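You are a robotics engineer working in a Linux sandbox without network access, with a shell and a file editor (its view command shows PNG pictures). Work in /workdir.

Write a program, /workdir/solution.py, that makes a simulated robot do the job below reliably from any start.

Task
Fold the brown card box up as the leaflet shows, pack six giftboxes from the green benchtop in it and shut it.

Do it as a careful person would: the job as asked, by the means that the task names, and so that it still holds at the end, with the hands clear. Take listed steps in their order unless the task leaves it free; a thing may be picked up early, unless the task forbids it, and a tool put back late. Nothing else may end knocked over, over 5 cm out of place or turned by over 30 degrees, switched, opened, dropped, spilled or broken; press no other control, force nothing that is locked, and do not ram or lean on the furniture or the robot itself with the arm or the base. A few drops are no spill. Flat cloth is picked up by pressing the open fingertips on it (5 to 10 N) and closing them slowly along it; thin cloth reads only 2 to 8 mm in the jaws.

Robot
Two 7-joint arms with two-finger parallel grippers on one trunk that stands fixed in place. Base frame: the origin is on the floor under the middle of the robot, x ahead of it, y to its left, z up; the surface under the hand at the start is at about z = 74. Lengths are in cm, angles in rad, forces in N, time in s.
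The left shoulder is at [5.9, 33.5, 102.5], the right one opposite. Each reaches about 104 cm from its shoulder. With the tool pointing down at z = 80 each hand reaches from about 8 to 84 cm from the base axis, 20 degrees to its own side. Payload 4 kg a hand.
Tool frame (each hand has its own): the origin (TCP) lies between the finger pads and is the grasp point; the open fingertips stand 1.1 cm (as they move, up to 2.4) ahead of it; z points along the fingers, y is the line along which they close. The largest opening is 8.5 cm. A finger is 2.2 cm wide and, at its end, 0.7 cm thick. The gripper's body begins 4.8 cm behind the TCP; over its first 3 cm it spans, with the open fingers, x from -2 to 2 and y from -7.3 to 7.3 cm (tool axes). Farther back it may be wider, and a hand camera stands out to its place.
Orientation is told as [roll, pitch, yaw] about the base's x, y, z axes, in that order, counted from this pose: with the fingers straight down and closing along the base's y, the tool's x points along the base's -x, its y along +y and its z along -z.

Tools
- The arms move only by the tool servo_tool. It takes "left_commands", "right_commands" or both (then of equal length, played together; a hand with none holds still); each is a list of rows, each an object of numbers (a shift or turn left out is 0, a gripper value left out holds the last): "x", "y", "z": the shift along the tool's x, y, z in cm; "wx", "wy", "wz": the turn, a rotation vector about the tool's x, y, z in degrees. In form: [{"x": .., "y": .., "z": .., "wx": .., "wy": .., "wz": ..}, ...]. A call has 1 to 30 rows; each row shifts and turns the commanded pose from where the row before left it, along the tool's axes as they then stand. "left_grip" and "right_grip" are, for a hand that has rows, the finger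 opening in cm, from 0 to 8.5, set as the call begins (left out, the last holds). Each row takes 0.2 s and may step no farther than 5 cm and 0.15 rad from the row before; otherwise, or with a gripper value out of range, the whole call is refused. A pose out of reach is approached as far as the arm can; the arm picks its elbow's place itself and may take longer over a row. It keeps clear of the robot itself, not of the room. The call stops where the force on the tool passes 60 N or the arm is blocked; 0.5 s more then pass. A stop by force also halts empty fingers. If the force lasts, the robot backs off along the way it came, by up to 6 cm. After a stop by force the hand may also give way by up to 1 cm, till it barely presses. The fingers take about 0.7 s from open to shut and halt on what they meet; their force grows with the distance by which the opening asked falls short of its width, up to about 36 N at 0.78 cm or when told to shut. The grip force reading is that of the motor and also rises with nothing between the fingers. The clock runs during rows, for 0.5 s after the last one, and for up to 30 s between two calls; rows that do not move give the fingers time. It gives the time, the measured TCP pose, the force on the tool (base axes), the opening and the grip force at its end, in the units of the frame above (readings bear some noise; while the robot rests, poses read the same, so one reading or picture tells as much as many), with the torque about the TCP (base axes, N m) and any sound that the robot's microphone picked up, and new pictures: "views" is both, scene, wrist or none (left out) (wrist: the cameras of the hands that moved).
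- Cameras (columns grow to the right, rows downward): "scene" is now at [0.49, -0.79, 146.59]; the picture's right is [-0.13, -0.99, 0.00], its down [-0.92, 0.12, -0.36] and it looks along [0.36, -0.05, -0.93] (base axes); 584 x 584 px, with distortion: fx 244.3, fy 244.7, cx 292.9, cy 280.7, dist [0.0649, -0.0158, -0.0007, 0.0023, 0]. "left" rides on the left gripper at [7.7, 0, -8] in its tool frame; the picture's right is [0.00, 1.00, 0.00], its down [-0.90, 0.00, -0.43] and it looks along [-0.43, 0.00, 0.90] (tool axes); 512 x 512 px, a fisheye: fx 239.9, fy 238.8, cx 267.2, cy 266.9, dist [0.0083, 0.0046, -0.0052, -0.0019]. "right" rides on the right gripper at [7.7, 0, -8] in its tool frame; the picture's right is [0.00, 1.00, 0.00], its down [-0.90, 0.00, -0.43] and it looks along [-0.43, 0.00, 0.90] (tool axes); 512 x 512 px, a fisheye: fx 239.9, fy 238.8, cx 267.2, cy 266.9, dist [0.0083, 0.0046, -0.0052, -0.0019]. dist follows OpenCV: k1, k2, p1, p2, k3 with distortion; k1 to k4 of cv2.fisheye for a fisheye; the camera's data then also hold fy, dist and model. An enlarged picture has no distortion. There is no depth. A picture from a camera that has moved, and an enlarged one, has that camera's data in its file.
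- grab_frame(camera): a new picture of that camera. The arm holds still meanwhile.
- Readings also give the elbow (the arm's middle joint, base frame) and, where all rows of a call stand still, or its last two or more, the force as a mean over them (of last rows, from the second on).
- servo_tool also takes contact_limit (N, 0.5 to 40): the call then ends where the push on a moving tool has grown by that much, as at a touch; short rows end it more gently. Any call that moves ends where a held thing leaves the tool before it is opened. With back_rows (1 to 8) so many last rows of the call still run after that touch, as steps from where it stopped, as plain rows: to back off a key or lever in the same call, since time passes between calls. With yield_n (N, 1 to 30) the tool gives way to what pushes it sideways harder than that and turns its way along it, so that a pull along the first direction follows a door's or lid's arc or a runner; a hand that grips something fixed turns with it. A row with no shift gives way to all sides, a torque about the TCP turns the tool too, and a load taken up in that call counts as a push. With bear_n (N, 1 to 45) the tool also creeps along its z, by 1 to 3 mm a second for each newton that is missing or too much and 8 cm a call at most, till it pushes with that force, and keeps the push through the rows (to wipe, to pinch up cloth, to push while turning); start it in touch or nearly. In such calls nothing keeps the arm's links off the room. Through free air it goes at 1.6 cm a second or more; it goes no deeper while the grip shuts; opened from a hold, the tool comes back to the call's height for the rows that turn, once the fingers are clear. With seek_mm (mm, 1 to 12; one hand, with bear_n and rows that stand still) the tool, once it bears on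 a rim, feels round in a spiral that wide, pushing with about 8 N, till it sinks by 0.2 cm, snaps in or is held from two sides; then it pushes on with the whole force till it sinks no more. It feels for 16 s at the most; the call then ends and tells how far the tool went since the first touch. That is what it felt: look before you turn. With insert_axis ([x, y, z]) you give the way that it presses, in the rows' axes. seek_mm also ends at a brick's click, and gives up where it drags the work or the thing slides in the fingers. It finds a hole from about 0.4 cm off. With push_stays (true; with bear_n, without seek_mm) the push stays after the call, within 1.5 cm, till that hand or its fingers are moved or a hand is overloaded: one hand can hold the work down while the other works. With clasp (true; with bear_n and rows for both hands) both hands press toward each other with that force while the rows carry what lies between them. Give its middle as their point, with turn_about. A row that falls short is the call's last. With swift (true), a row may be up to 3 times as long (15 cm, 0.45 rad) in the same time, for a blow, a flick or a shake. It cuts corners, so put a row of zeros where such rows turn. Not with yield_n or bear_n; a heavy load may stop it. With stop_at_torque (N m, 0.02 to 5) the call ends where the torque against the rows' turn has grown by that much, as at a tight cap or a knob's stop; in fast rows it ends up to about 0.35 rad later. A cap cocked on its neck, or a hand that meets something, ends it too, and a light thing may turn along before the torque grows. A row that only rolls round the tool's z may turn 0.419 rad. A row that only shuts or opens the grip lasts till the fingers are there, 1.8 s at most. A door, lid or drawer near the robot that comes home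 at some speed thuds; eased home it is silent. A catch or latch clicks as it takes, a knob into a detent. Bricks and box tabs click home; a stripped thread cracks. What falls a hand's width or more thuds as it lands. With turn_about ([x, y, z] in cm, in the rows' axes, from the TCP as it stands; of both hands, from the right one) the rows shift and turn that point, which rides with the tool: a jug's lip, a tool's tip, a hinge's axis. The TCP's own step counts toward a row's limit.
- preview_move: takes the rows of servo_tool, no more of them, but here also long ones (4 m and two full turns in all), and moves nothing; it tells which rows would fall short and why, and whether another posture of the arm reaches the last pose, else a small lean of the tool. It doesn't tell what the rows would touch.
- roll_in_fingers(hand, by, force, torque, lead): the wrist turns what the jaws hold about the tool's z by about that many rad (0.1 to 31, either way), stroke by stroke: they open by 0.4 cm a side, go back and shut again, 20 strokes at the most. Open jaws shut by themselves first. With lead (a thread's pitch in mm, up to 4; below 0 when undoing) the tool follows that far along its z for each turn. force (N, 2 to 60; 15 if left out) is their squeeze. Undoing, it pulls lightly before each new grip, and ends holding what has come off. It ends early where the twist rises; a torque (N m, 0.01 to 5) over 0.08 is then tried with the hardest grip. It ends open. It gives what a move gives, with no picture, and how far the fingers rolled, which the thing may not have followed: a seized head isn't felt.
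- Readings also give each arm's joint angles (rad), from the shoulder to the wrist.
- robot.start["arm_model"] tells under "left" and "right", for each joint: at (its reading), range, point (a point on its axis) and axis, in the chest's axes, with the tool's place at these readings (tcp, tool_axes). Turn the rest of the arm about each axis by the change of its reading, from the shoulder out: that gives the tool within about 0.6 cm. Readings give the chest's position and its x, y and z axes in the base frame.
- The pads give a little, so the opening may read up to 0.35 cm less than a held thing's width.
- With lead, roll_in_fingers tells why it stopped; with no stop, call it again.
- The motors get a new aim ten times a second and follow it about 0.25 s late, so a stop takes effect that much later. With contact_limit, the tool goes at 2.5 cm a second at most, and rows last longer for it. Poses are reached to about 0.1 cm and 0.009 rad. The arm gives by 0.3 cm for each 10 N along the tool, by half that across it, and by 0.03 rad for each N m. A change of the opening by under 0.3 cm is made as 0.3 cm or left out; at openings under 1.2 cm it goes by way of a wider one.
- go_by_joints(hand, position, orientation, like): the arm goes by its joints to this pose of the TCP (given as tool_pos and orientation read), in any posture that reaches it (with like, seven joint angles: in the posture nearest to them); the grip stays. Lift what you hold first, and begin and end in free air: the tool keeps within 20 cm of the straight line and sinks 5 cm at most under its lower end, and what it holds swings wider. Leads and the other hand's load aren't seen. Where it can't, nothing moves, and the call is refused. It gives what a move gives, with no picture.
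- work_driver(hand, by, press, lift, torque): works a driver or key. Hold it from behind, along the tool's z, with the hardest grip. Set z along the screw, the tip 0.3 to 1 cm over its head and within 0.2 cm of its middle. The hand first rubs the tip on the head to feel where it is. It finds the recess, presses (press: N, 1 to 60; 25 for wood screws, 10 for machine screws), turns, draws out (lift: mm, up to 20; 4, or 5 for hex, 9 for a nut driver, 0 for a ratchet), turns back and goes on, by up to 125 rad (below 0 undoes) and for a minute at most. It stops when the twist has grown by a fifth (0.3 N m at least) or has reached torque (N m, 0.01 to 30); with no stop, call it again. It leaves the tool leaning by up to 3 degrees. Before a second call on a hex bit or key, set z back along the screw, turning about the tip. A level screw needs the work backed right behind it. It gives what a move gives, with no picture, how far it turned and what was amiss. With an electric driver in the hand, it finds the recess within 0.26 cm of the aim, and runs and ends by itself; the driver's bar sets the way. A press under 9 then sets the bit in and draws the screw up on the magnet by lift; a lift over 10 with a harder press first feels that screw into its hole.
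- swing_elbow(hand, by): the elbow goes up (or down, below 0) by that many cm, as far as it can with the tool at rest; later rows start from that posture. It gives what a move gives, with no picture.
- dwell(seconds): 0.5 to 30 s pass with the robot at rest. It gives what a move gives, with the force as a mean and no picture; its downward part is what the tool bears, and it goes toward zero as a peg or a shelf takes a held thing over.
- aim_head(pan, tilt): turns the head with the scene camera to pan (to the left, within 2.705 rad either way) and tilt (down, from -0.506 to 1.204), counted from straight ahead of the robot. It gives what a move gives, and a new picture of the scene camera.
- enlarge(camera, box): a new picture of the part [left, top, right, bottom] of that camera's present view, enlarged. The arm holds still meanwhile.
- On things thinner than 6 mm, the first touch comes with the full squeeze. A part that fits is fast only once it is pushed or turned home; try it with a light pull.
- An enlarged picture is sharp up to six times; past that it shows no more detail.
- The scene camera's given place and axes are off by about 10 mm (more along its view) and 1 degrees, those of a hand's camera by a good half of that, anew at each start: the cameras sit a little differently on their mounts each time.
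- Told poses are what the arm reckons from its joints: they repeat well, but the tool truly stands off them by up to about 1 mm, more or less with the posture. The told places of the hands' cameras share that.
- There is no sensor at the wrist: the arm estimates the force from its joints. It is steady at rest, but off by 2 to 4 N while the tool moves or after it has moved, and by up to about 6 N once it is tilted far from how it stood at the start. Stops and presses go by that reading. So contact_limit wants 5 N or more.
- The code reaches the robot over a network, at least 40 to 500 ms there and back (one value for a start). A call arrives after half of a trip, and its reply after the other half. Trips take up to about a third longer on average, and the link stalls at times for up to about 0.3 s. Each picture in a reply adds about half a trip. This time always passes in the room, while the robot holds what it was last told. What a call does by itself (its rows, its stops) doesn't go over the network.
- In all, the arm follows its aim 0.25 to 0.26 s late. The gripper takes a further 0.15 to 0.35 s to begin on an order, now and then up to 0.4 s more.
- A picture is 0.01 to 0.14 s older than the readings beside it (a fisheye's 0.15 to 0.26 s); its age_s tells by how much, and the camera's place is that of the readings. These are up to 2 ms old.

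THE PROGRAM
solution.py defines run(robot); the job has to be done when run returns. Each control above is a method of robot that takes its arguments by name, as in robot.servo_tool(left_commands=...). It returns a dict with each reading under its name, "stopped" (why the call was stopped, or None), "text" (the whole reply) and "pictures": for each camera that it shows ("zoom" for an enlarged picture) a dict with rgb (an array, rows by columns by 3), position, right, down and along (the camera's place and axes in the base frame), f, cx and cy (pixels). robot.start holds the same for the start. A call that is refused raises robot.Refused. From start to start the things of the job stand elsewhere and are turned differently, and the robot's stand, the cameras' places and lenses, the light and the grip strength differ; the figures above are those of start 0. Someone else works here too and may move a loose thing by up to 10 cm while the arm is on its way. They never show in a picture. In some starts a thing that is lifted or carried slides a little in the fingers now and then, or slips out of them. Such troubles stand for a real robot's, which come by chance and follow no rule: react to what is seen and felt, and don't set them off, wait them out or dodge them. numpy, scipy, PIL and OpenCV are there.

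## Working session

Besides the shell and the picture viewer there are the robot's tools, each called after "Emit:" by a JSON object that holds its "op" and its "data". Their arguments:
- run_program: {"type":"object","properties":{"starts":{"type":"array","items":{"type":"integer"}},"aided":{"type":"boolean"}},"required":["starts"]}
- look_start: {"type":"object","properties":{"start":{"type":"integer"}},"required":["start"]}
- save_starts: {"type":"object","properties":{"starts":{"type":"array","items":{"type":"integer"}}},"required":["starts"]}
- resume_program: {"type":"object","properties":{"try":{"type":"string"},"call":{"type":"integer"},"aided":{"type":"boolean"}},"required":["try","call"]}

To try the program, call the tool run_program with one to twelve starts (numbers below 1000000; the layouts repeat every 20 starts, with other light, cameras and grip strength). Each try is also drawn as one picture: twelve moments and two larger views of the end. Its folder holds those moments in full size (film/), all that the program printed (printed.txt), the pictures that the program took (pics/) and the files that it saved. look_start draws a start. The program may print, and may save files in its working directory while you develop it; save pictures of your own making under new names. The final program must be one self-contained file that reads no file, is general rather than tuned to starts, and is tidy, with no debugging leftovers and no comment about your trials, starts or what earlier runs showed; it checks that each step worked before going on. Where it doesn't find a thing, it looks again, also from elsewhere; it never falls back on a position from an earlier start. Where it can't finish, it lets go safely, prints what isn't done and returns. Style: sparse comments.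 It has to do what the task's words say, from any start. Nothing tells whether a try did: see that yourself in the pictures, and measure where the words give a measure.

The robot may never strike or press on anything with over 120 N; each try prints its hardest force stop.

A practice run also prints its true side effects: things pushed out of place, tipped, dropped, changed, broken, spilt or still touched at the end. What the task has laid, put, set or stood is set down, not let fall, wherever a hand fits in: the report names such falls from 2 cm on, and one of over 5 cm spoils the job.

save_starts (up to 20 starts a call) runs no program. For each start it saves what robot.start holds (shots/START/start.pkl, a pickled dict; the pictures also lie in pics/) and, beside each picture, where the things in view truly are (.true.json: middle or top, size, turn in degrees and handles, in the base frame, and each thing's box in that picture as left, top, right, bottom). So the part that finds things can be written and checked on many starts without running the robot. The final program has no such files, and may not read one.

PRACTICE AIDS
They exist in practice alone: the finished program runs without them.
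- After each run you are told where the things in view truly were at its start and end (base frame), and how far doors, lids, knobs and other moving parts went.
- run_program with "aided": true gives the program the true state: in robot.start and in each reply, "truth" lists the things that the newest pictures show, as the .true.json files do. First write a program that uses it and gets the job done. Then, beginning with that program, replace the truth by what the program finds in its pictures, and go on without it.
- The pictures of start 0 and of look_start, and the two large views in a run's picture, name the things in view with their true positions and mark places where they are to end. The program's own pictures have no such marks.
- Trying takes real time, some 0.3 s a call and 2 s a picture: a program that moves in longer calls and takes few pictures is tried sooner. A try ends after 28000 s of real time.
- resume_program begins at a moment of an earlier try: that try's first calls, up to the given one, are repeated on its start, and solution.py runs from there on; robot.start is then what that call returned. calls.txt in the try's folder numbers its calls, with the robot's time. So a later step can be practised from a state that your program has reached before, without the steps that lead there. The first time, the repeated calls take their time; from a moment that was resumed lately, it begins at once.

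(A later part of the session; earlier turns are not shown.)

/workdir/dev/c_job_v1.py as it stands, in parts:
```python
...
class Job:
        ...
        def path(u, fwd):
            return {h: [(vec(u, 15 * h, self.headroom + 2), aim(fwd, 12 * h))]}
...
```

Emit:
{"op": "run_program", "data": {"starts": [210,211,212,213,214,215,216,217,218,219]}}

```text
start 210: the program ran to its end; ended at 784 s after 381 calls; force stops 0; side effects: none; picture: runs/076_start210/film.png
truly, at the start (base frame, cm): brown card box middle [35.6, -7.8, 74.1], turned -80.0 degrees; giftbox middle [55.7, 16.6, 74.8], turned -110.0 degrees; brown card box inside top [35.8, -7.8, 74.3], turned -80.0 degrees; giftbox middle [36.1, 17.5, 74.8], turned -108.0 degrees; giftbox middle [46.0, -29.6, 74.8], turned -122.0 degrees; giftbox middle [24.4, 9.0, 74.8], turned -95.0 degrees; giftbox middle [37.5, -28.8, 74.8], turned -106.0 degrees; giftbox middle [29.2, -29.6, 74.8], turned -102.0 degrees; yellow earring card middle [48.5, -48.4, 77.5], turned -90.0 degrees; brown card box left lid wing middle [51.3, 6.4, 74.1], turned to 0.0 degrees (shut 90.0, open 0.0); yellow earring card middle [42.7, -48.4, 77.5], turned -90.0 degrees; green earring card middle [36.9, -48.4, 77.5], turned -90.0 degrees; brown card box left back ear middle [42.3, 5.7, 74.1], turned to 0.0 degrees (shut 90.0, open 0.0); red earring card middle [48.5, -55.0, 77.5], turned -90.0 degrees; green earring card middle [42.7, -55.0, 77.5], turned -90.0 degrees; brown card box lid middle [53.1, -4.6, 74.1], turned to 0.0 degrees (shut 90.0, open 0.0)
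truly, at the end (base frame, cm): brown card box inside top [35.2, -8.2, 74.3], turned -81.0 degrees; brown card box right lid wing middle [37.0, -17.6, 76.3], turned to 94.2 degrees (shut 90.0, open 0.0); brown card box right side middle [36.6, -18.3, 76.1], turned to 89.6 degrees (shut 90.0, open 0.0); brown card box left lid wing middle [34.1, 1.3, 76.3], turned to 95.1 degrees (shut 90.0, open 0.0); brown card box left side middle [33.5, 1.8, 76.1], turned to 90.7 degrees (shut 90.0, open 0.0); brown card box lid middle [35.7, -8.1, 77.8], turned to 95.5 degrees (shut 90.0, open 0.0); brown card box back wall middle [42.2, -7.1, 76.1], turned to 87.0 degrees (shut 90.0, open 0.0); brown card box wall top middle [28.3, -9.3, 78.1], turned to 86.4 degrees (shut 90.0, open 0.0); brown card box lid flap middle [29.1, -9.2, 76.0], turned to 84.0 degrees (shut 90.0, open 0.0); brown card box inner wall middle [28.6, -9.2, 76.2], turned to 92.5 degrees (shut 90.0, open 0.0); brown card box front wall middle [27.9, -9.3, 76.1], turned to 89.2 degrees (shut 90.0, open 0.0); yellow earring card middle [42.7, -48.4, 77.5], turned -90.0 degrees; green earring card middle [36.9, -48.4, 77.5], turned -90.0 degrees; yellow earring card middle [48.5, -48.4, 77.5], turned -90.0 degrees; green earring card middle [42.7, -55.0, 77.5], turned -90.0 degrees; red earring card middle [36.9, -55.0, 77.5], turned -90.0 degrees
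truly, parts that move: brown card box left lid wing turns from 90 (shut) to 0 (open) degrees: 0 at the start, 0 to 160.3 on the way, 95.1 at the end; brown card box left back ear turns from 90 (shut) to 0 (open) degrees: 0 at the start, -41.4 to 150.2 on the way, 89.3 at the end; brown card box lid turns from 90 (shut) to 0 (open) degrees: 0 at the start, -0.6 to 95.5 on the way, 95.5 at the end; brown card box lid flap turns from 90 (shut) to 0 (open) degrees: 0 at the start, 0 to 122.2 on the way, 84 at the end; brown card box back wall turns from 90 (shut) to 0 (open) degrees: -0 at the start, -0.6 to 90.6 on the way, 87 at the end; brown card box right side turns from 90 (shut) to 0 (open) degrees: 0 at the start, 0 to 149.5 on the way, 89.6 at the end; brown card box right front ear turns from 90 (shut) to 0 (open) degrees: 0 at the start, -41.4 to 152.6 on the way, 89.5 at the end; brown card box right back ear turns from 90 (shut) to 0 (open) degrees: 0 at the start, -41.3 to 152.2 on the way, 89.3 at the end

start 211: the program ran to its end; ended at 787 s after 400 calls; force stops 0; side effects: none; picture: runs/076_start211/film.png
truly, at the start (base frame, cm): brown card box middle [49.0, -8.2, 74.1], turned -79.0 degrees; giftbox middle [59.6, 14.1, 74.8], turned -95.0 degrees; brown card box inside top [49.2, -8.2, 74.3], turned -79.0 degrees; giftbox middle [58.4, -27.6, 74.8], turned -72.0 degrees; giftbox middle [49.3, -27.9, 74.8], turned -76.0 degrees; giftbox middle [42.1, -34.5, 74.8], turned -120.0 degrees; giftbox middle [53.1, 15.0, 74.8], turned -95.0 degrees; giftbox middle [44.2, 15.4, 74.8], turned -99.0 degrees; brown card box right front ear middle [42.3, -21.9, 74.1], turned to 0.0 degrees (shut 90.0, open 0.0); brown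 card box left side middle [46.6, 3.7, 74.1], turned to 0.0 degrees (shut 90.0, open 0.0); brown card box right side middle [51.4, -20.1, 74.1], turned to 0.0 degrees (shut 90.0, open 0.0); brown card box left front ear middle [37.6, 1.8, 74.1], turned to 0.0 degrees (shut 90.0, open 0.0); brown card box left back ear middle [55.5, 5.4, 74.1], turned to 0.0 degrees (shut 90.0, open 0.0); green earring card middle [51.9, -53.4, 77.5], turned -90.0 degrees; brown card box right back ear middle [60.2, -18.3, 74.1], turned to 0.0 degrees (shut 90.0, open 0.0); yellow earring card middle [57.7, -53.4, 77.5], turned -90.0 degrees
truly, at the end (base frame, cm): brown card box inside top [44.6, -9.4, 74.3], turned -79.0 degrees; brown card box right lid wing middle [46.8, -18.7, 76.5], turned to 94.3 degrees (shut 90.0, open 0.0); brown card box right side middle [46.4, -19.3, 76.1], turned to 90.1 degrees (shut 90.0, open 0.0); brown card box left lid wing middle [43.0, 0.1, 76.5], turned to 95.1 degrees (shut 90.0, open 0.0); brown card box left side middle [42.4, 0.5, 76.1], turned to 90.1 degrees (shut 90.0, open 0.0); brown card box lid middle [45.1, -9.3, 77.9], turned to 94.2 degrees (shut 90.0, open 0.0); brown card box back wall middle [51.5, -8.0, 76.1], turned to 86.8 degrees (shut 90.0, open 0.0); brown card box wall top middle [37.7, -10.8, 78.1], turned to 89.7 degrees (shut 90.0, open 0.0); brown card box lid flap middle [38.5, -10.6, 76.3], turned to 85.2 degrees (shut 90.0, open 0.0); brown card box inner wall middle [38.0, -10.7, 76.1], turned to 89.3 degrees (shut 90.0, open 0.0); brown card box front wall middle [37.3, -10.8, 76.1], turned to 89.2 degrees (shut 90.0, open 0.0); green earring card middle [51.9, -53.4, 77.5], turned -90.0 degrees; yellow earring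 card middle [57.7, -53.4, 77.5], turned -90.0 degrees; yellow earring card middle [63.5, -53.4, 77.5], turned -90.0 degrees; red earring card middle [51.9, -60.0, 77.5], turned -90.0 degrees; green earring card middle [57.7, -60.0, 77.5], turned -90.0 degrees
truly, parts that move: brown card box right front ear turns from 90 (shut) to 0 (open) degrees: 0 at the start, -35 to 151.8 on the way, 89.5 at the end; brown card box left side turns from 90 (shut) to 0 (open) degrees: 0 at the start, 0 to 149.6 on the way, 90.1 at the end; brown card box right side turns from 90 (shut) to 0 (open) degrees: 0 at the start, 0 to 148 on the way, 90.1 at the end; brown card box left front ear turns from 90 (shut) to 0 (open) degrees: 0 at the start, -41.5 to 152.8 on the way, 89.5 at the end; brown card box left back ear turns from 90 (shut) to 0 (open) degrees: 0 at the start, -41.4 to 153.5 on the way, 89.3 at the end; brown card box right back ear turns from 90 (shut) to 0 (open) degrees: 0 at the start, -35 to 152.6 on the way, 89.3 at the end; brown card box left lid wing turns from 90 (shut) to 0 (open) degrees: 0 at the start, 0 to 159.9 on the way, 95.1 at the end; brown card box right lid wing turns from 90 (shut) to 0 (open) degrees: 0 at the start, 0 to 158.7 on the way, 94.3 at the end

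start 212: the program ran to its end; ended at 756 s after 368 calls; force stops 0; side effects: none; picture: runs/076_start212/film.png
truly, at the start (base frame, cm): brown card box middle [50.3, 2.7, 74.1], turned -105.0 degrees; giftbox middle [45.8, 27.0, 74.8], turned -107.0 degrees; brown card box inside top [50.5, 2.7, 74.3], turned -105.0 degrees; giftbox middle [56.3, -20.8, 74.8], turned -85.0 degrees; giftbox middle [54.1, 21.9, 74.8], turned -96.0 degrees; giftbox middle [47.2, -25.0, 74.8], turned -77.0 degrees; giftbox middle [67.4, 23.9, 74.8], turned -66.0 degrees; giftbox middle [38.9, -20.4, 74.8], turned -58.0 degrees; brown card box right back ear middle [55.9, -11.3, 74.1], turned to 0.0 degrees (shut 90.0, open 0.0); brown card box right side middle [47.2, -9.0, 74.1], turned to 0.0 degrees (shut 90.0, open 0.0); brown card box right lid wing middle [64.8, -12.8, 74.1], turned to 0.0 degrees (shut 90.0, open 0.0); brown card box right front ear middle [38.2, -6.5, 74.1], turned to 0.0 degrees (shut 90.0, open 0.0); green earring card middle [51.9, -43.4, 77.5], turned -90.0 degrees; brown card box left front ear middle [44.6, 16.8, 74.1], turned to 0.0 degrees (shut 90.0, open 0.0); yellow earring card middle [57.7, -43.4, 77.5], turned -90.0 degrees; brown card box left side middle [53.5, 14.4, 74.1], turned to 0.0 degrees (shut 90.0, open 0.0)
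truly, at the end (base frame, cm): brown card box inside top [46.1, 4.5, 74.3], turned -106.0 degrees; brown card box right lid wing middle [43.8, -4.9, 76.4], turned to 93.7 degrees (shut 90.0, open 0.0); brown card box right side middle [43.2, -5.3, 76.1], turned to 89.7 degrees (shut 90.0, open 0.0); brown card box left lid wing middle [48.9, 13.6, 76.4], turned to 95.2 degrees (shut 90.0, open 0.0); brown card box left side middle [48.6, 14.3, 76.1], turned to 90.1 degrees (shut 90.0, open 0.0); brown card box lid middle [46.6, 4.3, 77.9], turned to 94.4 degrees (shut 90.0, open 0.0); brown card box back wall middle [52.9, 2.5, 76.1], turned to 86.9 degrees (shut 90.0, open 0.0); brown card box wall top middle [39.3, 6.3, 78.1], turned to 86.1 degrees (shut 90.0, open 0.0); brown card box lid flap middle [40.1, 6.1, 76.2], turned to 85.0 degrees (shut 90.0, open 0.0); brown card box inner wall middle [39.7, 6.2, 76.2], turned to 92.9 degrees (shut 90.0, open 0.0); brown card box front wall middle [39.0, 6.4, 76.1], turned to 89.2 degrees (shut 90.0, open 0.0); green earring card middle [51.9, -43.4, 77.5], turned -90.0 degrees; yellow earring card middle [57.7, -43.4, 77.5], turned -90.0 degrees; yellow earring card middle [63.5, -43.4, 77.5], turned -90.0 degrees; red earring card middle [51.9, -50.0, 77.5], turned -90.0 degrees; green earring card middle [57.7, -50.0, 77.5], turned -90.0 degrees
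truly, parts that move: brown card box right back ear turns from 90 (shut) to 0 (open) degrees: 0 at the start, -37.6 to 152.6 on the way, 89.3 at the end; brown card box right side turns from 90 (shut) to 0 (open) degrees: 0 at the start, 0 to 148.6 on the way, 89.7 at the end; brown card box right lid wing turns from 90 (shut) to 0 (open) degrees: 0 at the start, 0 to 157.8 on the way, 93.7 at the end; brown card box right front ear turns from 90 (shut) to 0 (open) degrees: 0 at the start, -37.6 to 152 on the way, 89.5 at the end; brown card box left front ear turns from 90 (shut) to 0 (open) degrees: 0 at the start, -30.5 to 150.9 on the way, 89.5 at the end; brown card box left side turns from 90 (shut) to 0 (open) degrees: 0 at the start, 0 to 147 on the way, 90.1 at the end; brown card box left back ear turns from 90 (shut) to 0 (open) degrees: 0 at the start, -30.5 to 151.1 on the way, 89.3 at the end; brown card box left lid wing turns from 90 (shut) to 0 (open) degrees: 0 at the start, 0 to 160.4 on the way, 95.2 at the end

start 213: the program ran to its end; ended at 688 s after 366 calls; force stops 0; side effects: none; picture: runs/076_start213/film.png
truly, at the start (base frame, cm): brown card box middle [37.5, 0.0, 74.1], turned -84.0 degrees; giftbox middle [57.5, -19.9, 74.8], turned -57.0 degrees; brown card box inside top [37.6, 0.0, 74.3], turned -84.0 degrees; giftbox middle [38.2, -20.3, 74.8], turned -106.0 degrees; giftbox middle [38.2, 26.0, 74.8], turned -91.0 degrees; giftbox middle [28.1, -23.2, 74.8], turned -69.0 degrees; giftbox middle [47.7, 24.6, 74.8], turned -79.0 degrees; giftbox middle [30.2, 24.2, 74.8], turned -126.0 degrees; brown card box left lid wing middle [54.1, 13.1, 74.1], turned to 0.0 degrees (shut 90.0, open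 0.0); brown card box left back ear middle [45.1, 13.0, 74.1], turned to 0.0 degrees (shut 90.0, open 0.0); brown card box right back ear middle [47.8, -11.0, 74.1], turned to 0.0 degrees (shut 90.0, open 0.0); brown card box right lid wing middle [56.6, -9.1, 74.1], turned to 0.0 degrees (shut 90.0, open 0.0); brown card box right side middle [38.8, -12.1, 74.1], turned to 0.0 degrees (shut 90.0, open 0.0); brown card box left side middle [36.1, 12.0, 74.1], turned to 0.0 degrees (shut 90.0, open 0.0); brown card box lid middle [55.1, 2.0, 74.1], turned to 0.0 degrees (shut 90.0, open 0.0); brown card box back wall middle [46.5, 1.0, 74.1], turned to -0.0 degrees (shut 90.0, open 0.0)
truly, at the end (base frame, cm): brown card box inside top [37.0, -0.4, 74.3], turned -83.0 degrees; brown card box right lid wing middle [38.5, -9.8, 76.4], turned to 94.3 degrees (shut 90.0, open 0.0); brown card box right side middle [38.1, -10.5, 76.1], turned to 89.7 degrees (shut 90.0, open 0.0); brown card box left lid wing middle [36.2, 9.2, 76.4], turned to 96.0 degrees (shut 90.0, open 0.0); brown card box left side middle [35.7, 9.7, 76.1], turned to 90.1 degrees (shut 90.0, open 0.0); brown card box lid middle [37.6, -0.3, 77.9], turned to 94.6 degrees (shut 90.0, open 0.0); brown card box back wall middle [44.1, 0.5, 76.1], turned to 86.9 degrees (shut 90.0, open 0.0); brown card box wall top middle [30.1, -1.2, 78.0], turned to 94.9 degrees (shut 90.0, open 0.0); brown card box lid flap middle [30.9, -1.1, 76.2], turned to 84.7 degrees (shut 90.0, open 0.0); brown card box inner wall middle [30.4, -1.2, 76.1], turned to 84.1 degrees (shut 90.0, open 0.0); brown card box front wall middle [29.7, -1.2, 76.1], turned to 89.3 degrees (shut 90.0, open 0.0); yellow earring card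 middle [42.7, -43.4, 77.5], turned -90.0 degrees; yellow earring card middle [48.5, -43.4, 77.5], turned -90.0 degrees; green earring card middle [36.9, -43.4, 77.5], turned -90.0 degrees; green earring card middle [42.7, -50.0, 77.5], turned -90.0 degrees; red earring card middle [48.5, -50.0, 77.5], turned -90.0 degrees
truly, parts that move: brown card box left lid wing turns from 90 (shut) to 0 (open) degrees: 0 at the start, 0 to 161.5 on the way, 96 at the end; brown card box left back ear turns from 90 (shut) to 0 (open) degrees: 0 at the start, -52.3 to 154.8 on the way, 89.3 at the end; brown card box right back ear turns from 90 (shut) to 0 (open) degrees: 0 at the start, -49.7 to 152 on the way, 89.3 at the end; brown card box right lid wing turns from 90 (shut) to 0 (open) degrees: 0 at the start, 0 to 158.7 on the way, 94.3 at the end; brown card box right side turns from 90 (shut) to 0 (open) degrees: 0 at the start, 0 to 151.7 on the way, 89.7 at the end; brown card box left side turns from 90 (shut) to 0 (open) degrees: 0 at the start, 0 to 152.4 on the way, 90.1 at the end; brown card box lid turns from 90 (shut) to 0 (open) degrees: 0 at the start, -0.7 to 94.9 on the way, 94.6 at the end; brown card box back wall turns from 90 (shut) to 0 (open) degrees: -0 at the start, -0.6 to 90.6 on the way, 86.9 at the end

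start 214: the program ran to its end; ended at 719 s after 368 calls; force stops 0; side effects: none; picture: runs/076_start214/film.png
truly, at the start (base frame, cm): brown card box middle [53.5, 8.0, 74.1], turned -99.0 degrees; giftbox middle [42.2, -9.6, 74.8], turned -98.0 degrees; brown card box inside top [53.7, 8.0, 74.3], turned -99.0 degrees; giftbox middle [46.6, 27.7, 74.8], turned -105.0 degrees; giftbox middle [64.0, -12.3, 74.8], turned -109.0 degrees; giftbox middle [60.9, 26.4, 74.8], turned -105.0 degrees; giftbox middle [54.0, -13.1, 74.8], turned -101.0 degrees; giftbox middle [41.9, 35.6, 74.8], turned -126.0 degrees; brown card box left front ear middle [46.2, 21.4, 74.1], turned to 0.0 degrees (shut 90.0, open 0.0); brown card box left side middle [55.4, 20.0, 74.1], turned to 0.0 degrees (shut 90.0, open 0.0); brown card box left back ear middle [64.3, 18.6, 74.1], turned to 0.0 degrees (shut 90.0, open 0.0); brown card box right front ear middle [42.5, -2.5, 74.1], turned to 0.0 degrees (shut 90.0, open 0.0); brown card box right side middle [51.6, -3.9, 74.1], turned to 0.0 degrees (shut 90.0, open 0.0); green earring card middle [51.8, -33.4, 77.5], turned -90.0 degrees; brown card box right back ear middle [60.6, -5.3, 74.1], turned to 0.0 degrees (shut 90.0, open 0.0); brown card box front wall middle [44.5, 9.4, 74.1], turned to -0.0 degrees (shut 90.0, open 0.0)
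truly, at the end (base frame, cm): brown card box middle [45.9, 8.8, 74.1], turned -98.0 degrees; brown card box inside top [46.0, 8.7, 74.3], turned -98.0 degrees; brown card box left lid wing middle [47.7, 18.2, 76.6], turned to 93.9 degrees (shut 90.0, open 0.0); brown card box left side middle [47.3, 18.8, 76.1], turned to 89.6 degrees (shut 90.0, open 0.0); brown card box right lid wing middle [44.9, -0.7, 76.6], turned to 96.2 degrees (shut 90.0, open 0.0); brown card box right side middle [44.4, -1.3, 76.1], turned to 90.2 degrees (shut 90.0, open 0.0); brown card box lid middle [46.6, 8.7, 78.0], turned to 93.4 degrees (shut 90.0, open 0.0); brown card box back wall middle [53.1, 7.7, 76.1], turned to 86.8 degrees (shut 90.0, open 0.0); brown card box wall top middle [39.1, 9.8, 78.1], turned to 90.8 degrees (shut 90.0, open 0.0); brown card box lid flap middle [39.9, 9.6, 76.5], turned to 85.8 degrees (shut 90.0, open 0.0); brown card box inner wall middle [39.5, 9.7, 76.1], turned to 88.2 degrees (shut 90.0, open 0.0); brown card box front wall middle [38.7, 9.8, 76.1], turned to 89.2 degrees (shut 90.0, open 0.0); green earring card middle [51.8, -33.4, 77.5], turned -90.0 degrees; yellow earring card middle [57.6, -33.4, 77.5], turned -90.0 degrees; yellow earring card middle [63.4, -33.4, 77.5], turned -90.0 degrees; red earring card middle [51.9, -40.0, 77.5], turned -90.0 degrees
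truly, parts that move: brown card box left front ear turns from 90 (shut) to 0 (open) degrees: 0 at the start, -27.9 to 151.2 on the way, 89.5 at the end; brown card box left side turns from 90 (shut) to 0 (open) degrees: 0 at the start, 0 to 146.4 on the way, 89.6 at the end; brown card box left back ear turns from 90 (shut) to 0 (open) degrees: 0 at the start, -27.9 to 149.8 on the way, 89.2 at the end; brown card box right front ear turns from 90 (shut) to 0 (open) degrees: 0 at the start, -36.1 to 153 on the way, 89.5 at the end; brown card box right side turns from 90 (shut) to 0 (open) degrees: 0 at the start, 0 to 148.3 on the way, 90.2 at the end; brown card box right back ear turns from 90 (shut) to 0 (open) degrees: 0 at the start, -36.1 to 152.7 on the way, 89.3 at the end; brown card box front wall turns from 90 (shut) to 0 (open) degrees: -0 at the start, -0 to 90.7 on the way, 89.2 at the end; brown card box inner wall turns from 90 (shut) to 0 (open) degrees: 0 at the start, 0 to 108.3 on the way, 88.2 at the end

start 215: the program ran to its end; ended at 735 s after 369 calls; force stops 0; side effects: none; picture: runs/076_start215/film.png
truly, at the start (base frame, cm): brown card box middle [51.0, 4.6, 74.1], turned -110.0 degrees; giftbox middle [45.8, -15.8, 74.8], turned -88.0 degrees; brown card box inside top [51.1, 4.5, 74.3], turned -110.0 degrees; giftbox middle [68.4, 20.9, 74.8], turned -92.0 degrees; giftbox middle [41.1, 27.9, 74.8], turned -83.0 degrees; giftbox middle [54.7, -20.4, 74.8], turned -79.0 degrees; giftbox middle [61.9, -18.4, 74.8], turned -101.0 degrees; giftbox middle [48.7, 27.0, 74.8], turned -81.0 degrees; brown card box right back ear middle [55.4, -9.9, 74.1], turned to 0.0 degrees (shut 90.0, open 0.0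); brown card box right side middle [46.9, -6.8, 74.1], turned to 0.0 degrees (shut 90.0, open 0.0); brown card box right lid wing middle [64.1, -12.0, 74.1], turned to 0.0 degrees (shut 90.0, open 0.0); brown card box left front ear middle [46.4, 19.1, 74.1], turned to 0.0 degrees (shut 90.0, open 0.0); brown card box left side middle [55.1, 16.0, 74.1], turned to 0.0 degrees (shut 90.0, open 0.0); brown card box right front ear middle [38.2, -3.7, 74.1], turned to 0.0 degrees (shut 90.0, open 0.0); green earring card middle [51.8, -38.4, 77.5], turned -90.0 degrees; brown card box back wall middle [59.6, 1.5, 74.1], turned to -0.0 degrees (shut 90.0, open 0.0)
truly, at the end (base frame, cm): brown card box inside top [46.7, 5.5, 74.3], turned -109.0 degrees; brown card box right lid wing middle [43.9, -3.7, 76.4], turned to 94.8 degrees (shut 90.0, open 0.0); brown card box right side middle [43.2, -4.1, 76.1], turned to 89.9 degrees (shut 90.0, open 0.0); brown card box left lid wing middle [50.2, 14.4, 76.4], turned to 94.7 degrees (shut 90.0, open 0.0); brown card box left side middle [49.9, 15.1, 76.1], turned to 89.8 degrees (shut 90.0, open 0.0); brown card box lid middle [47.2, 5.3, 77.8], turned to 94.9 degrees (shut 90.0, open 0.0); brown card box back wall middle [53.4, 3.1, 76.1], turned to 86.9 degrees (shut 90.0, open 0.0); brown card box wall top middle [40.1, 7.8, 78.1], turned to 89.5 degrees (shut 90.0, open 0.0); brown card box lid flap middle [40.9, 7.5, 76.1], turned to 84.5 degrees (shut 90.0, open 0.0); brown card box inner wall middle [40.4, 7.7, 76.1], turned to 89.5 degrees (shut 90.0, open 0.0); brown card box front wall middle [39.8, 7.9, 76.1], turned to 89.2 degrees (shut 90.0, open 0.0); green earring card middle [51.8, -38.4, 77.5], turned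 -90.0 degrees; yellow earring card middle [57.6, -38.4, 77.5], turned -90.0 degrees; yellow earring card middle [63.4, -38.4, 77.5], turned -90.0 degrees; red earring card middle [51.9, -45.0, 77.5], turned -90.0 degrees; green earring card middle [57.7, -45.0, 77.5], turned -90.0 degrees
truly, parts that move: brown card box right back ear turns from 90 (shut) to 0 (open) degrees: 0 at the start, -41.2 to 149.9 on the way, 89.3 at the end; brown card box right side turns from 90 (shut) to 0 (open) degrees: 0 at the start, 0 to 149.5 on the way, 89.9 at the end; brown card box right lid wing turns from 90 (shut) to 0 (open) degrees: 0 at the start, 0 to 160.3 on the way, 94.8 at the end; brown card box left front ear turns from 90 (shut) to 0 (open) degrees: 0 at the start, -29 to 153.6 on the way, 89.5 at the end; brown card box left side turns from 90 (shut) to 0 (open) degrees: 0 at the start, 0 to 146.7 on the way, 89.8 at the end; brown card box right front ear turns from 90 (shut) to 0 (open) degrees: 0 at the start, -41.3 to 154.8 on the way, 89.5 at the end; brown card box back wall turns from 90 (shut) to 0 (open) degrees: -0 at the start, -0.6 to 90.6 on the way, 86.9 at the end; brown card box left back ear turns from 90 (shut) to 0 (open) degrees: 0 at the start, -29 to 150.2 on the way, 89.3 at the end

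start 216: the program ran to its end; ended at 735 s after 374 calls; force stops 0; side effects: none; picture: runs/076_start216/film.png
truly, at the start (base frame, cm): brown card box middle [38.1, 6.0, 74.1], turned -101.0 degrees; giftbox middle [28.3, -11.8, 74.8], turned -94.0 degrees; brown card box inside top [38.3, 5.9, 74.3], turned -101.0 degrees; giftbox middle [46.2, -16.3, 74.8], turned -72.0 degrees; giftbox middle [26.5, 32.0, 74.8], turned -82.0 degrees; giftbox middle [34.8, 29.2, 74.8], turned -80.0 degrees; giftbox middle [37.0, -14.2, 74.8], turned -82.0 degrees; giftbox middle [40.4, 35.7, 74.8], turned -106.0 degrees; brown card box right back ear middle [44.8, -7.6, 74.1], turned to 0.0 degrees (shut 90.0, open 0.0); brown card box left back ear middle [49.2, 16.2, 74.1], turned to 0.0 degrees (shut 90.0, open 0.0); brown card box right lid wing middle [53.7, -8.3, 74.1], turned to 0.0 degrees (shut 90.0, open 0.0); brown card box left lid wing middle [57.8, 13.6, 74.1], turned to 0.0 degrees (shut 90.0, open 0.0); brown card box right side middle [35.9, -5.9, 74.1], turned to 0.0 degrees (shut 90.0, open 0.0); door lever middle [81.4, 61.1, 102.1], turned to -0.0 degrees (shut 0.0, open 40.0); leaflet middle [77.5, 14.4, 87.3], turned -90.0 degrees; brown card box left side middle [40.3, 17.9, 74.1], turned to 0.0 degrees (shut 90.0, open 0.0)
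truly, at the end (base frame, cm): brown card box inside top [37.9, 6.1, 74.3], turned -100.0 degrees; brown card box left lid wing middle [39.8, 15.5, 76.5], turned to 94.9 degrees (shut 90.0, open 0.0); brown card box left side middle [39.4, 16.2, 76.1], turned to 89.8 degrees (shut 90.0, open 0.0); brown card box right lid wing middle [36.6, -3.4, 76.6], turned to 95.8 degrees (shut 90.0, open 0.0); brown card box right side middle [36.0, -3.9, 76.1], turned to 90.0 degrees (shut 90.0, open 0.0); brown card box lid middle [38.4, 6.0, 78.0], turned to 93.6 degrees (shut 90.0, open 0.0); brown card box back wall middle [44.9, 4.9, 76.1], turned to 86.8 degrees (shut 90.0, open 0.0); brown card box wall top middle [31.0, 7.3, 78.0], turned to 91.8 degrees (shut 90.0, open 0.0); brown card box lid flap middle [31.8, 7.2, 76.4], turned to 85.6 degrees (shut 90.0, open 0.0); brown card box inner wall middle [31.3, 7.2, 76.1], turned to 87.2 degrees (shut 90.0, open 0.0); brown card box front wall middle [30.6, 7.4, 76.1], turned to 89.2 degrees (shut 90.0, open 0.0); green earring card middle [36.8, -33.4, 77.5], turned -90.0 degrees; yellow earring card middle [42.6, -33.4, 77.5], turned -90.0 degrees; yellow earring card middle [48.4, -33.4, 77.5], turned -90.0 degrees; red earring card middle [36.8, -40.0, 77.5], turned -90.0 degrees; green earring card middle [42.6, -40.0, 77.5], turned -90.0 degrees
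truly, parts that move: brown card box right back ear turns from 90 (shut) to 0 (open) degrees: 0 at the start, -38.8 to 153 on the way, 89.3 at the end; brown card box left back ear turns from 90 (shut) to 0 (open) degrees: 0 at the start, -47.7 to 150.9 on the way, 89.3 at the end; brown card box right lid wing turns from 90 (shut) to 0 (open) degrees: 0 at the start, 0 to 161.1 on the way, 95.8 at the end; brown card box left lid wing turns from 90 (shut) to 0 (open) degrees: 0 at the start, 0 to 159.7 on the way, 94.9 at the end; brown card box right side turns from 90 (shut) to 0 (open) degrees: 0 at the start, 0 to 148.9 on the way, 90 at the end; door lever turns from 0 (shut) to 40 (open) degrees: -0 at the start, -0 to -0 on the way, -0 at the end; brown card box left side turns from 90 (shut) to 0 (open) degrees: 0 at the start, 0 to 151.2 on the way, 89.8 at the end; brown card box left front ear turns from 90 (shut) to 0 (open) degrees: 0 at the start, -47.8 to 155.3 on the way, 89.5 at the end

start 217: the program ran to its end; ended at 803 s after 375 calls; force stops 0; side effects: none; picture: runs/076_start217/film.png
truly, at the start (base frame, cm): brown card box middle [38.5, 0.0, 74.1], turned -100.0 degrees; giftbox middle [25.5, -17.4, 74.8], turned -93.0 degrees; brown card box inside top [38.7, 0.0, 74.3], turned -100.0 degrees; giftbox middle [33.0, 20.2, 74.8], turned -71.0 degrees; giftbox middle [36.3, -23.7, 74.8], turned -76.0 degrees; giftbox middle [53.0, -20.1, 74.8], turned -112.0 degrees; giftbox middle [58.6, 15.6, 74.8], turned -103.0 degrees; giftbox middle [24.3, 18.4, 74.8], turned -115.0 degrees; yellow earring card middle [48.4, -43.4, 77.5], turned -90.0 degrees; yellow earring card middle [42.6, -43.4, 77.5],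 turned -90.0 degrees; brown card box right back ear middle [45.3, -13.4, 74.1], turned to 0.0 degrees (shut 90.0, open 0.0); brown card box right lid wing middle [54.3, -14.1, 74.1], turned to 0.0 degrees (shut 90.0, open 0.0); green earring card middle [36.8, -43.4, 77.5], turned -90.0 degrees; brown card box left side middle [40.6, 12.0, 74.1], turned to 0.0 degrees (shut 90.0, open 0.0); brown card box right side middle [36.4, -11.9, 74.1], turned to 0.0 degrees (shut 90.0, open 0.0); brown card box left back ear middle [49.5, 10.4, 74.1], turned to 0.0 degrees (shut 90.0, open 0.0)
truly, at the end (base frame, cm): brown card box inside top [37.6, 0.2, 74.3], turned -100.0 degrees; brown card box left lid wing middle [39.6, 9.6, 76.5], turned to 95.7 degrees (shut 90.0, open 0.0); brown card box left side middle [39.2, 10.2, 76.1], turned to 90.0 degrees (shut 90.0, open 0.0); brown card box right lid wing middle [36.2, -9.3, 76.5], turned to 95.3 degrees (shut 90.0, open 0.0); brown card box right side middle [35.7, -9.8, 76.1], turned to 89.8 degrees (shut 90.0, open 0.0); brown card box lid middle [38.1, 0.1, 77.9], turned to 94.2 degrees (shut 90.0, open 0.0); brown card box back wall middle [44.6, -1.0, 76.1], turned to 86.9 degrees (shut 90.0, open 0.0); brown card box wall top middle [30.7, 1.4, 78.0], turned to 93.9 degrees (shut 90.0, open 0.0); brown card box lid flap middle [31.5, 1.3, 76.3], turned to 85.1 degrees (shut 90.0, open 0.0); brown card box inner wall middle [31.1, 1.4, 76.1], turned to 85.0 degrees (shut 90.0, open 0.0); brown card box front wall middle [30.4, 1.5, 76.1], turned to 89.2 degrees (shut 90.0, open 0.0); green earring card middle [36.8, -43.4, 77.5], turned -90.0 degrees; yellow earring card middle [42.6, -43.4, 77.5], turned -90.0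 degrees; yellow earring card middle [48.4, -43.4, 77.5], turned -90.0 degrees; red earring card middle [36.8, -50.0, 77.5], turned -90.0 degrees; green earring card middle [42.6, -50.0, 77.5], turned -90.0 degrees
truly, parts that move: brown card box right back ear turns from 90 (shut) to 0 (open) degrees: 0 at the start, -40.5 to 153.2 on the way, 89.3 at the end; brown card box right lid wing turns from 90 (shut) to 0 (open) degrees: 0 at the start, 0 to 160.2 on the way, 95.3 at the end; brown card box left side turns from 90 (shut) to 0 (open) degrees: 0 at the start, 0 to 151.4 on the way, 90 at the end; brown card box right side turns from 90 (shut) to 0 (open) degrees: 0 at the start, 0 to 149.3 on the way, 89.8 at the end; brown card box left back ear turns from 90 (shut) to 0 (open) degrees: 0 at the start, -48.4 to 153.4 on the way, 89.3 at the end; brown card box left lid wing turns from 90 (shut) to 0 (open) degrees: 0 at the start, 0 to 160.8 on the way, 95.7 at the end; brown card box back wall turns from 90 (shut) to 0 (open) degrees: -0 at the start, -0.6 to 90.6 on the way, 86.9 at the end; brown card box lid turns from 90 (shut) to 0 (open) degrees: 0 at the start, -0.7 to 94.3 on the way, 94.2 at the end

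start 218: the program ran to its end; ended at 755 s after 397 calls; force stops 0; side effects: none; picture: runs/076_start218/film.png
truly, at the start (base frame, cm): brown card box middle [47.1, -13.1, 74.1], turned -63.0 degrees; giftbox middle [44.7, 10.0, 74.8], turned -57.0 degrees; brown card box inside top [47.2, -13.1, 74.3], turned -63.0 degrees; giftbox middle [68.7, -21.1, 74.8], turned -71.0 degrees; giftbox middle [53.4, 14.2, 74.8], turned -87.0 degrees; giftbox middle [35.4, 4.9, 74.8], turned -74.0 degrees; giftbox middle [44.7, -34.4, 74.8], turned -89.0 degrees; giftbox middle [33.9, -34.0, 74.8], turned -116.0 degrees; brown card box right front ear middle [44.3, -28.1, 74.1], turned to 0.0 degrees (shut 90.0, open 0.0); brown card box left lid wing middle [58.0, 4.9, 74.1], turned to 0.0 degrees (shut 90.0, open 0.0); brown card box left back ear middle [49.6, 1.7, 74.1], turned to 0.0 degrees (shut 90.0, open 0.0); brown card box right side middle [52.5, -23.9, 74.1], turned to 0.0 degrees (shut 90.0, open 0.0); green earring card middle [46.9, -53.4, 77.5], turned -90.0 degrees; brown card box wall top middle [36.9, -18.3, 74.1], turned to -0.0 degrees (shut 90.0, open 0.0); brown card box inner wall middle [34.9, -19.3, 74.1], turned to 0.0 degrees (shut 90.0, open 0.0); brown card box front wall middle [38.9, -17.3, 74.1], turned to -0.0 degrees (shut 90.0, open 0.0)
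truly, at the end (base frame, cm): brown card box inside top [42.7, -14.2, 74.3], turned -65.0 degrees; brown card box right lid wing middle [47.1, -22.7, 76.4], turned to 95.6 degrees (shut 90.0, open 0.0); brown card box right side middle [46.9, -23.5, 76.1], turned to 90.1 degrees (shut 90.0, open 0.0); brown card box left lid wing middle [38.9, -5.4, 76.4], turned to 93.6 degrees (shut 90.0, open 0.0); brown card box left side middle [38.2, -5.1, 76.1], turned to 90.0 degrees (shut 90.0, open 0.0); brown card box lid middle [43.2, -14.0, 77.9], turned to 94.7 degrees (shut 90.0, open 0.0); brown card box back wall middle [49.1, -11.2, 76.1], turned to 86.9 degrees (shut 90.0, open 0.0); brown card box wall top middle [36.3, -17.2, 78.1], turned to 81.8 degrees (shut 90.0, open 0.0); brown card box lid flap middle [37.1, -16.9, 76.1], turned to 84.7 degrees (shut 90.0, open 0.0); brown card box inner wall middle [36.7, -17.1, 76.2], turned to 97.0 degrees (shut 90.0, open 0.0); brown card box front wall middle [36.0, -17.4, 76.1], turned to 89.3 degrees (shut 90.0, open 0.0); yellow earring card middle [52.7, -53.4, 77.5], turned -90.0 degrees; green earring card middle [46.9, -53.4, 77.5], turned -90.0 degrees; yellow earring card middle [58.5, -53.4, 77.5], turned -90.0 degrees; green earring card middle [52.7, -60.0, 77.5], turned -90.0 degrees; red earring card middle [46.9, -60.0, 77.5], turned -90.0 degrees
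truly, parts that move: brown card box right front ear turns from 90 (shut) to 0 (open) degrees: 0 at the start, -52.3 to 154.7 on the way, 89.5 at the end; brown card box left lid wing turns from 90 (shut) to 0 (open) degrees: 0 at the start, 0 to 157.7 on the way, 93.6 at the end; brown card box left back ear turns from 90 (shut) to 0 (open) degrees: 0 at the start, -41.7 to 152.2 on the way, 89.3 at the end; brown card box right side turns from 90 (shut) to 0 (open) degrees: 0 at the start, 0 to 152.5 on the way, 90.1 at the end; brown card box wall top turns from 90 (shut) to 0 (open) degrees: -0 at the start, -0 to 98 on the way, 81.8 at the end; brown card box inner wall turns from 90 (shut) to 0 (open) degrees: 0 at the start, 0 to 99.1 on the way, 97 at the end; brown card box front wall turns from 90 (shut) to 0 (open) degrees: -0 at the start, -0 to 90.6 on the way, 89.3 at the end; brown card box right back ear turns from 90 (shut) to 0 (open) degrees: 0 at the start, -52.2 to 149.8 on the way, 89.3 at the end

start 219: the program ran to its end; ended at 972 s after 510 calls; force stops 0; side effects: none; picture: runs/076_start219/film.png
truly, at the start (base frame, cm): brown card box middle [35.1, -9.0, 74.1], turned -103.0 degrees; giftbox middle [24.9, 11.6, 74.8], turned -61.0 degrees; brown card box inside top [35.2, -9.1, 74.3], turned -103.0 degrees; giftbox middle [40.9, -28.8, 74.8], turned -102.0 degrees; giftbox middle [33.0, 11.1, 74.8], turned -58.0 degrees; giftbox middle [34.2, -36.1, 74.8], turned -103.0 degrees; giftbox middle [43.6, 10.9, 74.8], turned -55.0 degrees; giftbox middle [26.5, -27.2, 74.8], turned -48.0 degrees; yellow earring card middle [48.5, -53.4, 77.5], turned -90.0 degrees; yellow earring card middle [42.7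, -53.4, 77.5], turned -90.0 degrees; brown card box left side middle [37.7, 2.8, 74.1], turned to 0.0 degrees (shut 90.0, open 0.0); red earring card middle [48.5, -60.0, 77.5], turned -90.0 degrees; brown card box left front ear middle [28.7, 4.8, 74.1], turned to 0.0 degrees (shut 90.0, open 0.0); brown card box left back ear middle [46.5, 0.8, 74.1], turned to 0.0 degrees (shut 90.0, open 0.0); green earring card middle [36.9, -53.4, 77.5], turned -90.0 degrees; green earring card middle [42.7, -60.0, 77.5], turned -90.0 degrees
truly, at the end (base frame, cm): brown card box middle [34.6, -8.2, 74.1], turned -103.0 degrees; giftbox middle [37.4, -8.8, 75.1], turned -103.0 degrees; brown card box inside top [34.8, -8.2, 74.3], turned -103.0 degrees; giftbox middle [29.0, -31.1, 74.8], turned -103.0 degrees; giftbox middle [32.0, -7.6, 75.1], turned -103.0 degrees; giftbox middle [39.1, -3.1, 75.1], turned -103.0 degrees; giftbox middle [33.6, -1.8, 75.1], turned -103.0 degrees; giftbox middle [36.0, -14.5, 75.1], turned -13.0 degrees; brown card box right lid wing middle [46.9, -20.9, 81.9], turned to 95.4 degrees (shut 90.0, open 0.0); brown card box left lid wing middle [51.3, -2.3, 81.9], turned to 94.1 degrees (shut 90.0, open 0.0); brown card box right back ear middle [39.5, -17.5, 76.1], turned to 87.8 degrees (shut 90.0, open 0.0); brown card box left back ear middle [43.1, -2.0, 76.1], turned to 89.1 degrees (shut 90.0, open 0.0); brown card box right side middle [32.3, -18.0, 76.1], turned to 89.9 degrees (shut 90.0, open 0.0); brown card box left side middle [36.9, 1.7, 76.1], turned to 89.8 degrees (shut 90.0, open 0.0); brown card box lid flap middle [54.5, -12.9, 86.0], turned to 67.9 degrees (shut 90.0, open 0.0); brown card box lid middle [49.7, -11.8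, 80.6], turned to -0.7 degrees (shut 90.0, open 0.0)
truly, parts that move: brown card box left side turns from 90 (shut) to 0 (open) degrees: 0 at the start, 0 to 147.1 on the way, 89.8 at the end; brown card box left front ear turns from 90 (shut) to 0 (open) degrees: 0 at the start, -31.1 to 153.4 on the way, 89.5 at the end; brown card box left back ear turns from 90 (shut) to 0 (open) degrees: 0 at the start, -31.1 to 154.3 on the way, 89.1 at the end; brown card box right back ear turns from 90 (shut) to 0 (open) degrees: 0 at the start, -36.6 to 152.9 on the way, 87.8 at the end; brown card box right side turns from 90 (shut) to 0 (open) degrees: 0 at the start, 0 to 148.4 on the way, 89.9 at the end; brown card box right lid wing turns from 90 (shut) to 0 (open) degrees: 0 at the start, 0 to 160.4 on the way, 95.4 at the end; brown card box front wall turns from 90 (shut) to 0 (open) degrees: -0 at the start, -0 to 90.7 on the way, 89.2 at the end; brown card box back wall turns from 90 (shut) to 0 (open) degrees: -0 at the start, -0.6 to 46.1 on the way, 37.8 at the end
Not done (only 5 giftboxes are in the box): pack the giftboxes, shut the lid
```

```bash
cd /workdir
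for s in 210 211 212 213 214 215 216 217 218 219; do echo $s; ls runs/076_start$s/pics | grep left.png | cut -c1-3 | awk '{printf "%d ", $1-p; p=$1}'; echo; done; ls runs/076_start219/pics | grep left.png | cut -c1-3 | tr '\n' ' '; python3 - <<'EOF'
import glob, os
from PIL import Image, ImageDraw
fs = [f for f in sorted(glob.glob('/workdir/runs/076_start219/pics/*_right.png')) if int(os.path.basename(f)[:3]) >= 280]
W, cols = 200, 10
fs = fs[:50]
sheet = Image.new('RGB', (cols * W, (len(fs) + cols - 1) // cols * W))
for i, f in enumerate(fs):
    im = Image.open(f).convert('RGB').resize((W, W), Image.LANCZOS)
    ImageDraw.Draw(im).text((2, 2), os.path.basename(f)[:-4], fill=(255, 255, 0))
    sheet.paste(im, (i % cols * W, i // cols * W))
sheet.save('/tmp/s219.png')
EOF
```

```text
210
0 5 4 3 19 10 20 9 16 8 17 7 16 5 12 8 29 4 11 9 16 9 13 4 9 5 12 4 7 7 4 4 4 7 7 4 7 6 4 8 6 4 7 7 4 7 6 3 4 27 
211
0 2 4 3 19 9 17 9 16 9 17 8 16 4 12 9 29 9 28 4 11 9 13 8 14 4 8 6 12 4 7 6 4 8 6 4 7 6 4 8 6 4 7 7 4 7 6 3 4 27 
212
0 2 4 4 18 10 17 9 17 9 17 8 16 4 12 9 30 4 12 8 14 8 14 4 9 5 12 4 7 7 4 7 6 4 8 6 4 7 7 4 7 6 4 8 6 3 4 27 
213
0 2 4 3 19 9 17 9 16 8 17 8 16 4 12 9 28 4 12 8 14 8 14 4 8 6 12 4 7 7 4 7 6 4 8 6 4 7 7 4 7 6 4 8 6 3 4 27 
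214
0 5 4 3 19 10 17 9 16 8 17 7 16 5 12 8 28 4 11 9 14 8 14 4 8 5 12 5 7 6 4 8 6 4 7 7 4 7 6 4 8 6 4 7 7 3 4 26 
215
0 2 4 4 18 10 17 9 16 8 18 8 16 4 12 9 29 4 11 9 14 8 16 4 8 6 12 4 7 7 4 7 6 4 8 6 4 7 7 4 7 6 4 8 6 3 4 27 
216
0 5 4 3 19 9 18 9 19 8 16 8 16 4 12 8 30 4 11 9 13 9 15 5 8 5 12 5 7 6 4 8 6 4 7 7 4 7 6 4 8 6 4 7 7 3 4 26 
217
0 2 4 3 19 10 17 9 20 8 18 7 17 4 12 9 28 5 14 8 14 8 16 4 9 5 12 4 7 7 4 7 6 4 8 6 4 7 7 4 7 6 4 8 6 3 4 29 
218
0 2 4 4 18 10 19 10 16 8 17 8 16 4 12 11 27 4 11 8 17 3 8 16 8 13 5 8 6 12 4 8 6 4 7 6 5 7 6 4 8 6 4 7 6 4 8 6 3 4 27 
219
0 6 3 4 18 10 19 10 16 8 19 8 16 4 15 8 29 4 11 8 14 8 13 5 8 5 12 4 8 6 4 10 4 7 6 4 8 6 4 7 7 7 5 5 8 7 7 6 5 7 7 8 7 7 7 8 7 7 7 8 6 6 6 6 7 8 7 4 7 6 
000 006 009 013 031 041 060 070 086 094 113 121 137 141 156 164 193 197 208 216 230 238 251 256 264 269 281 285 293 299 303 313 317 324 330 334 342 348 352 359 366 373 378 383 391 398 405 411 416 423 430 438 445 452 459 467 474 481 488 496 502 508 514 520 527 535 542 546 553 559 
```

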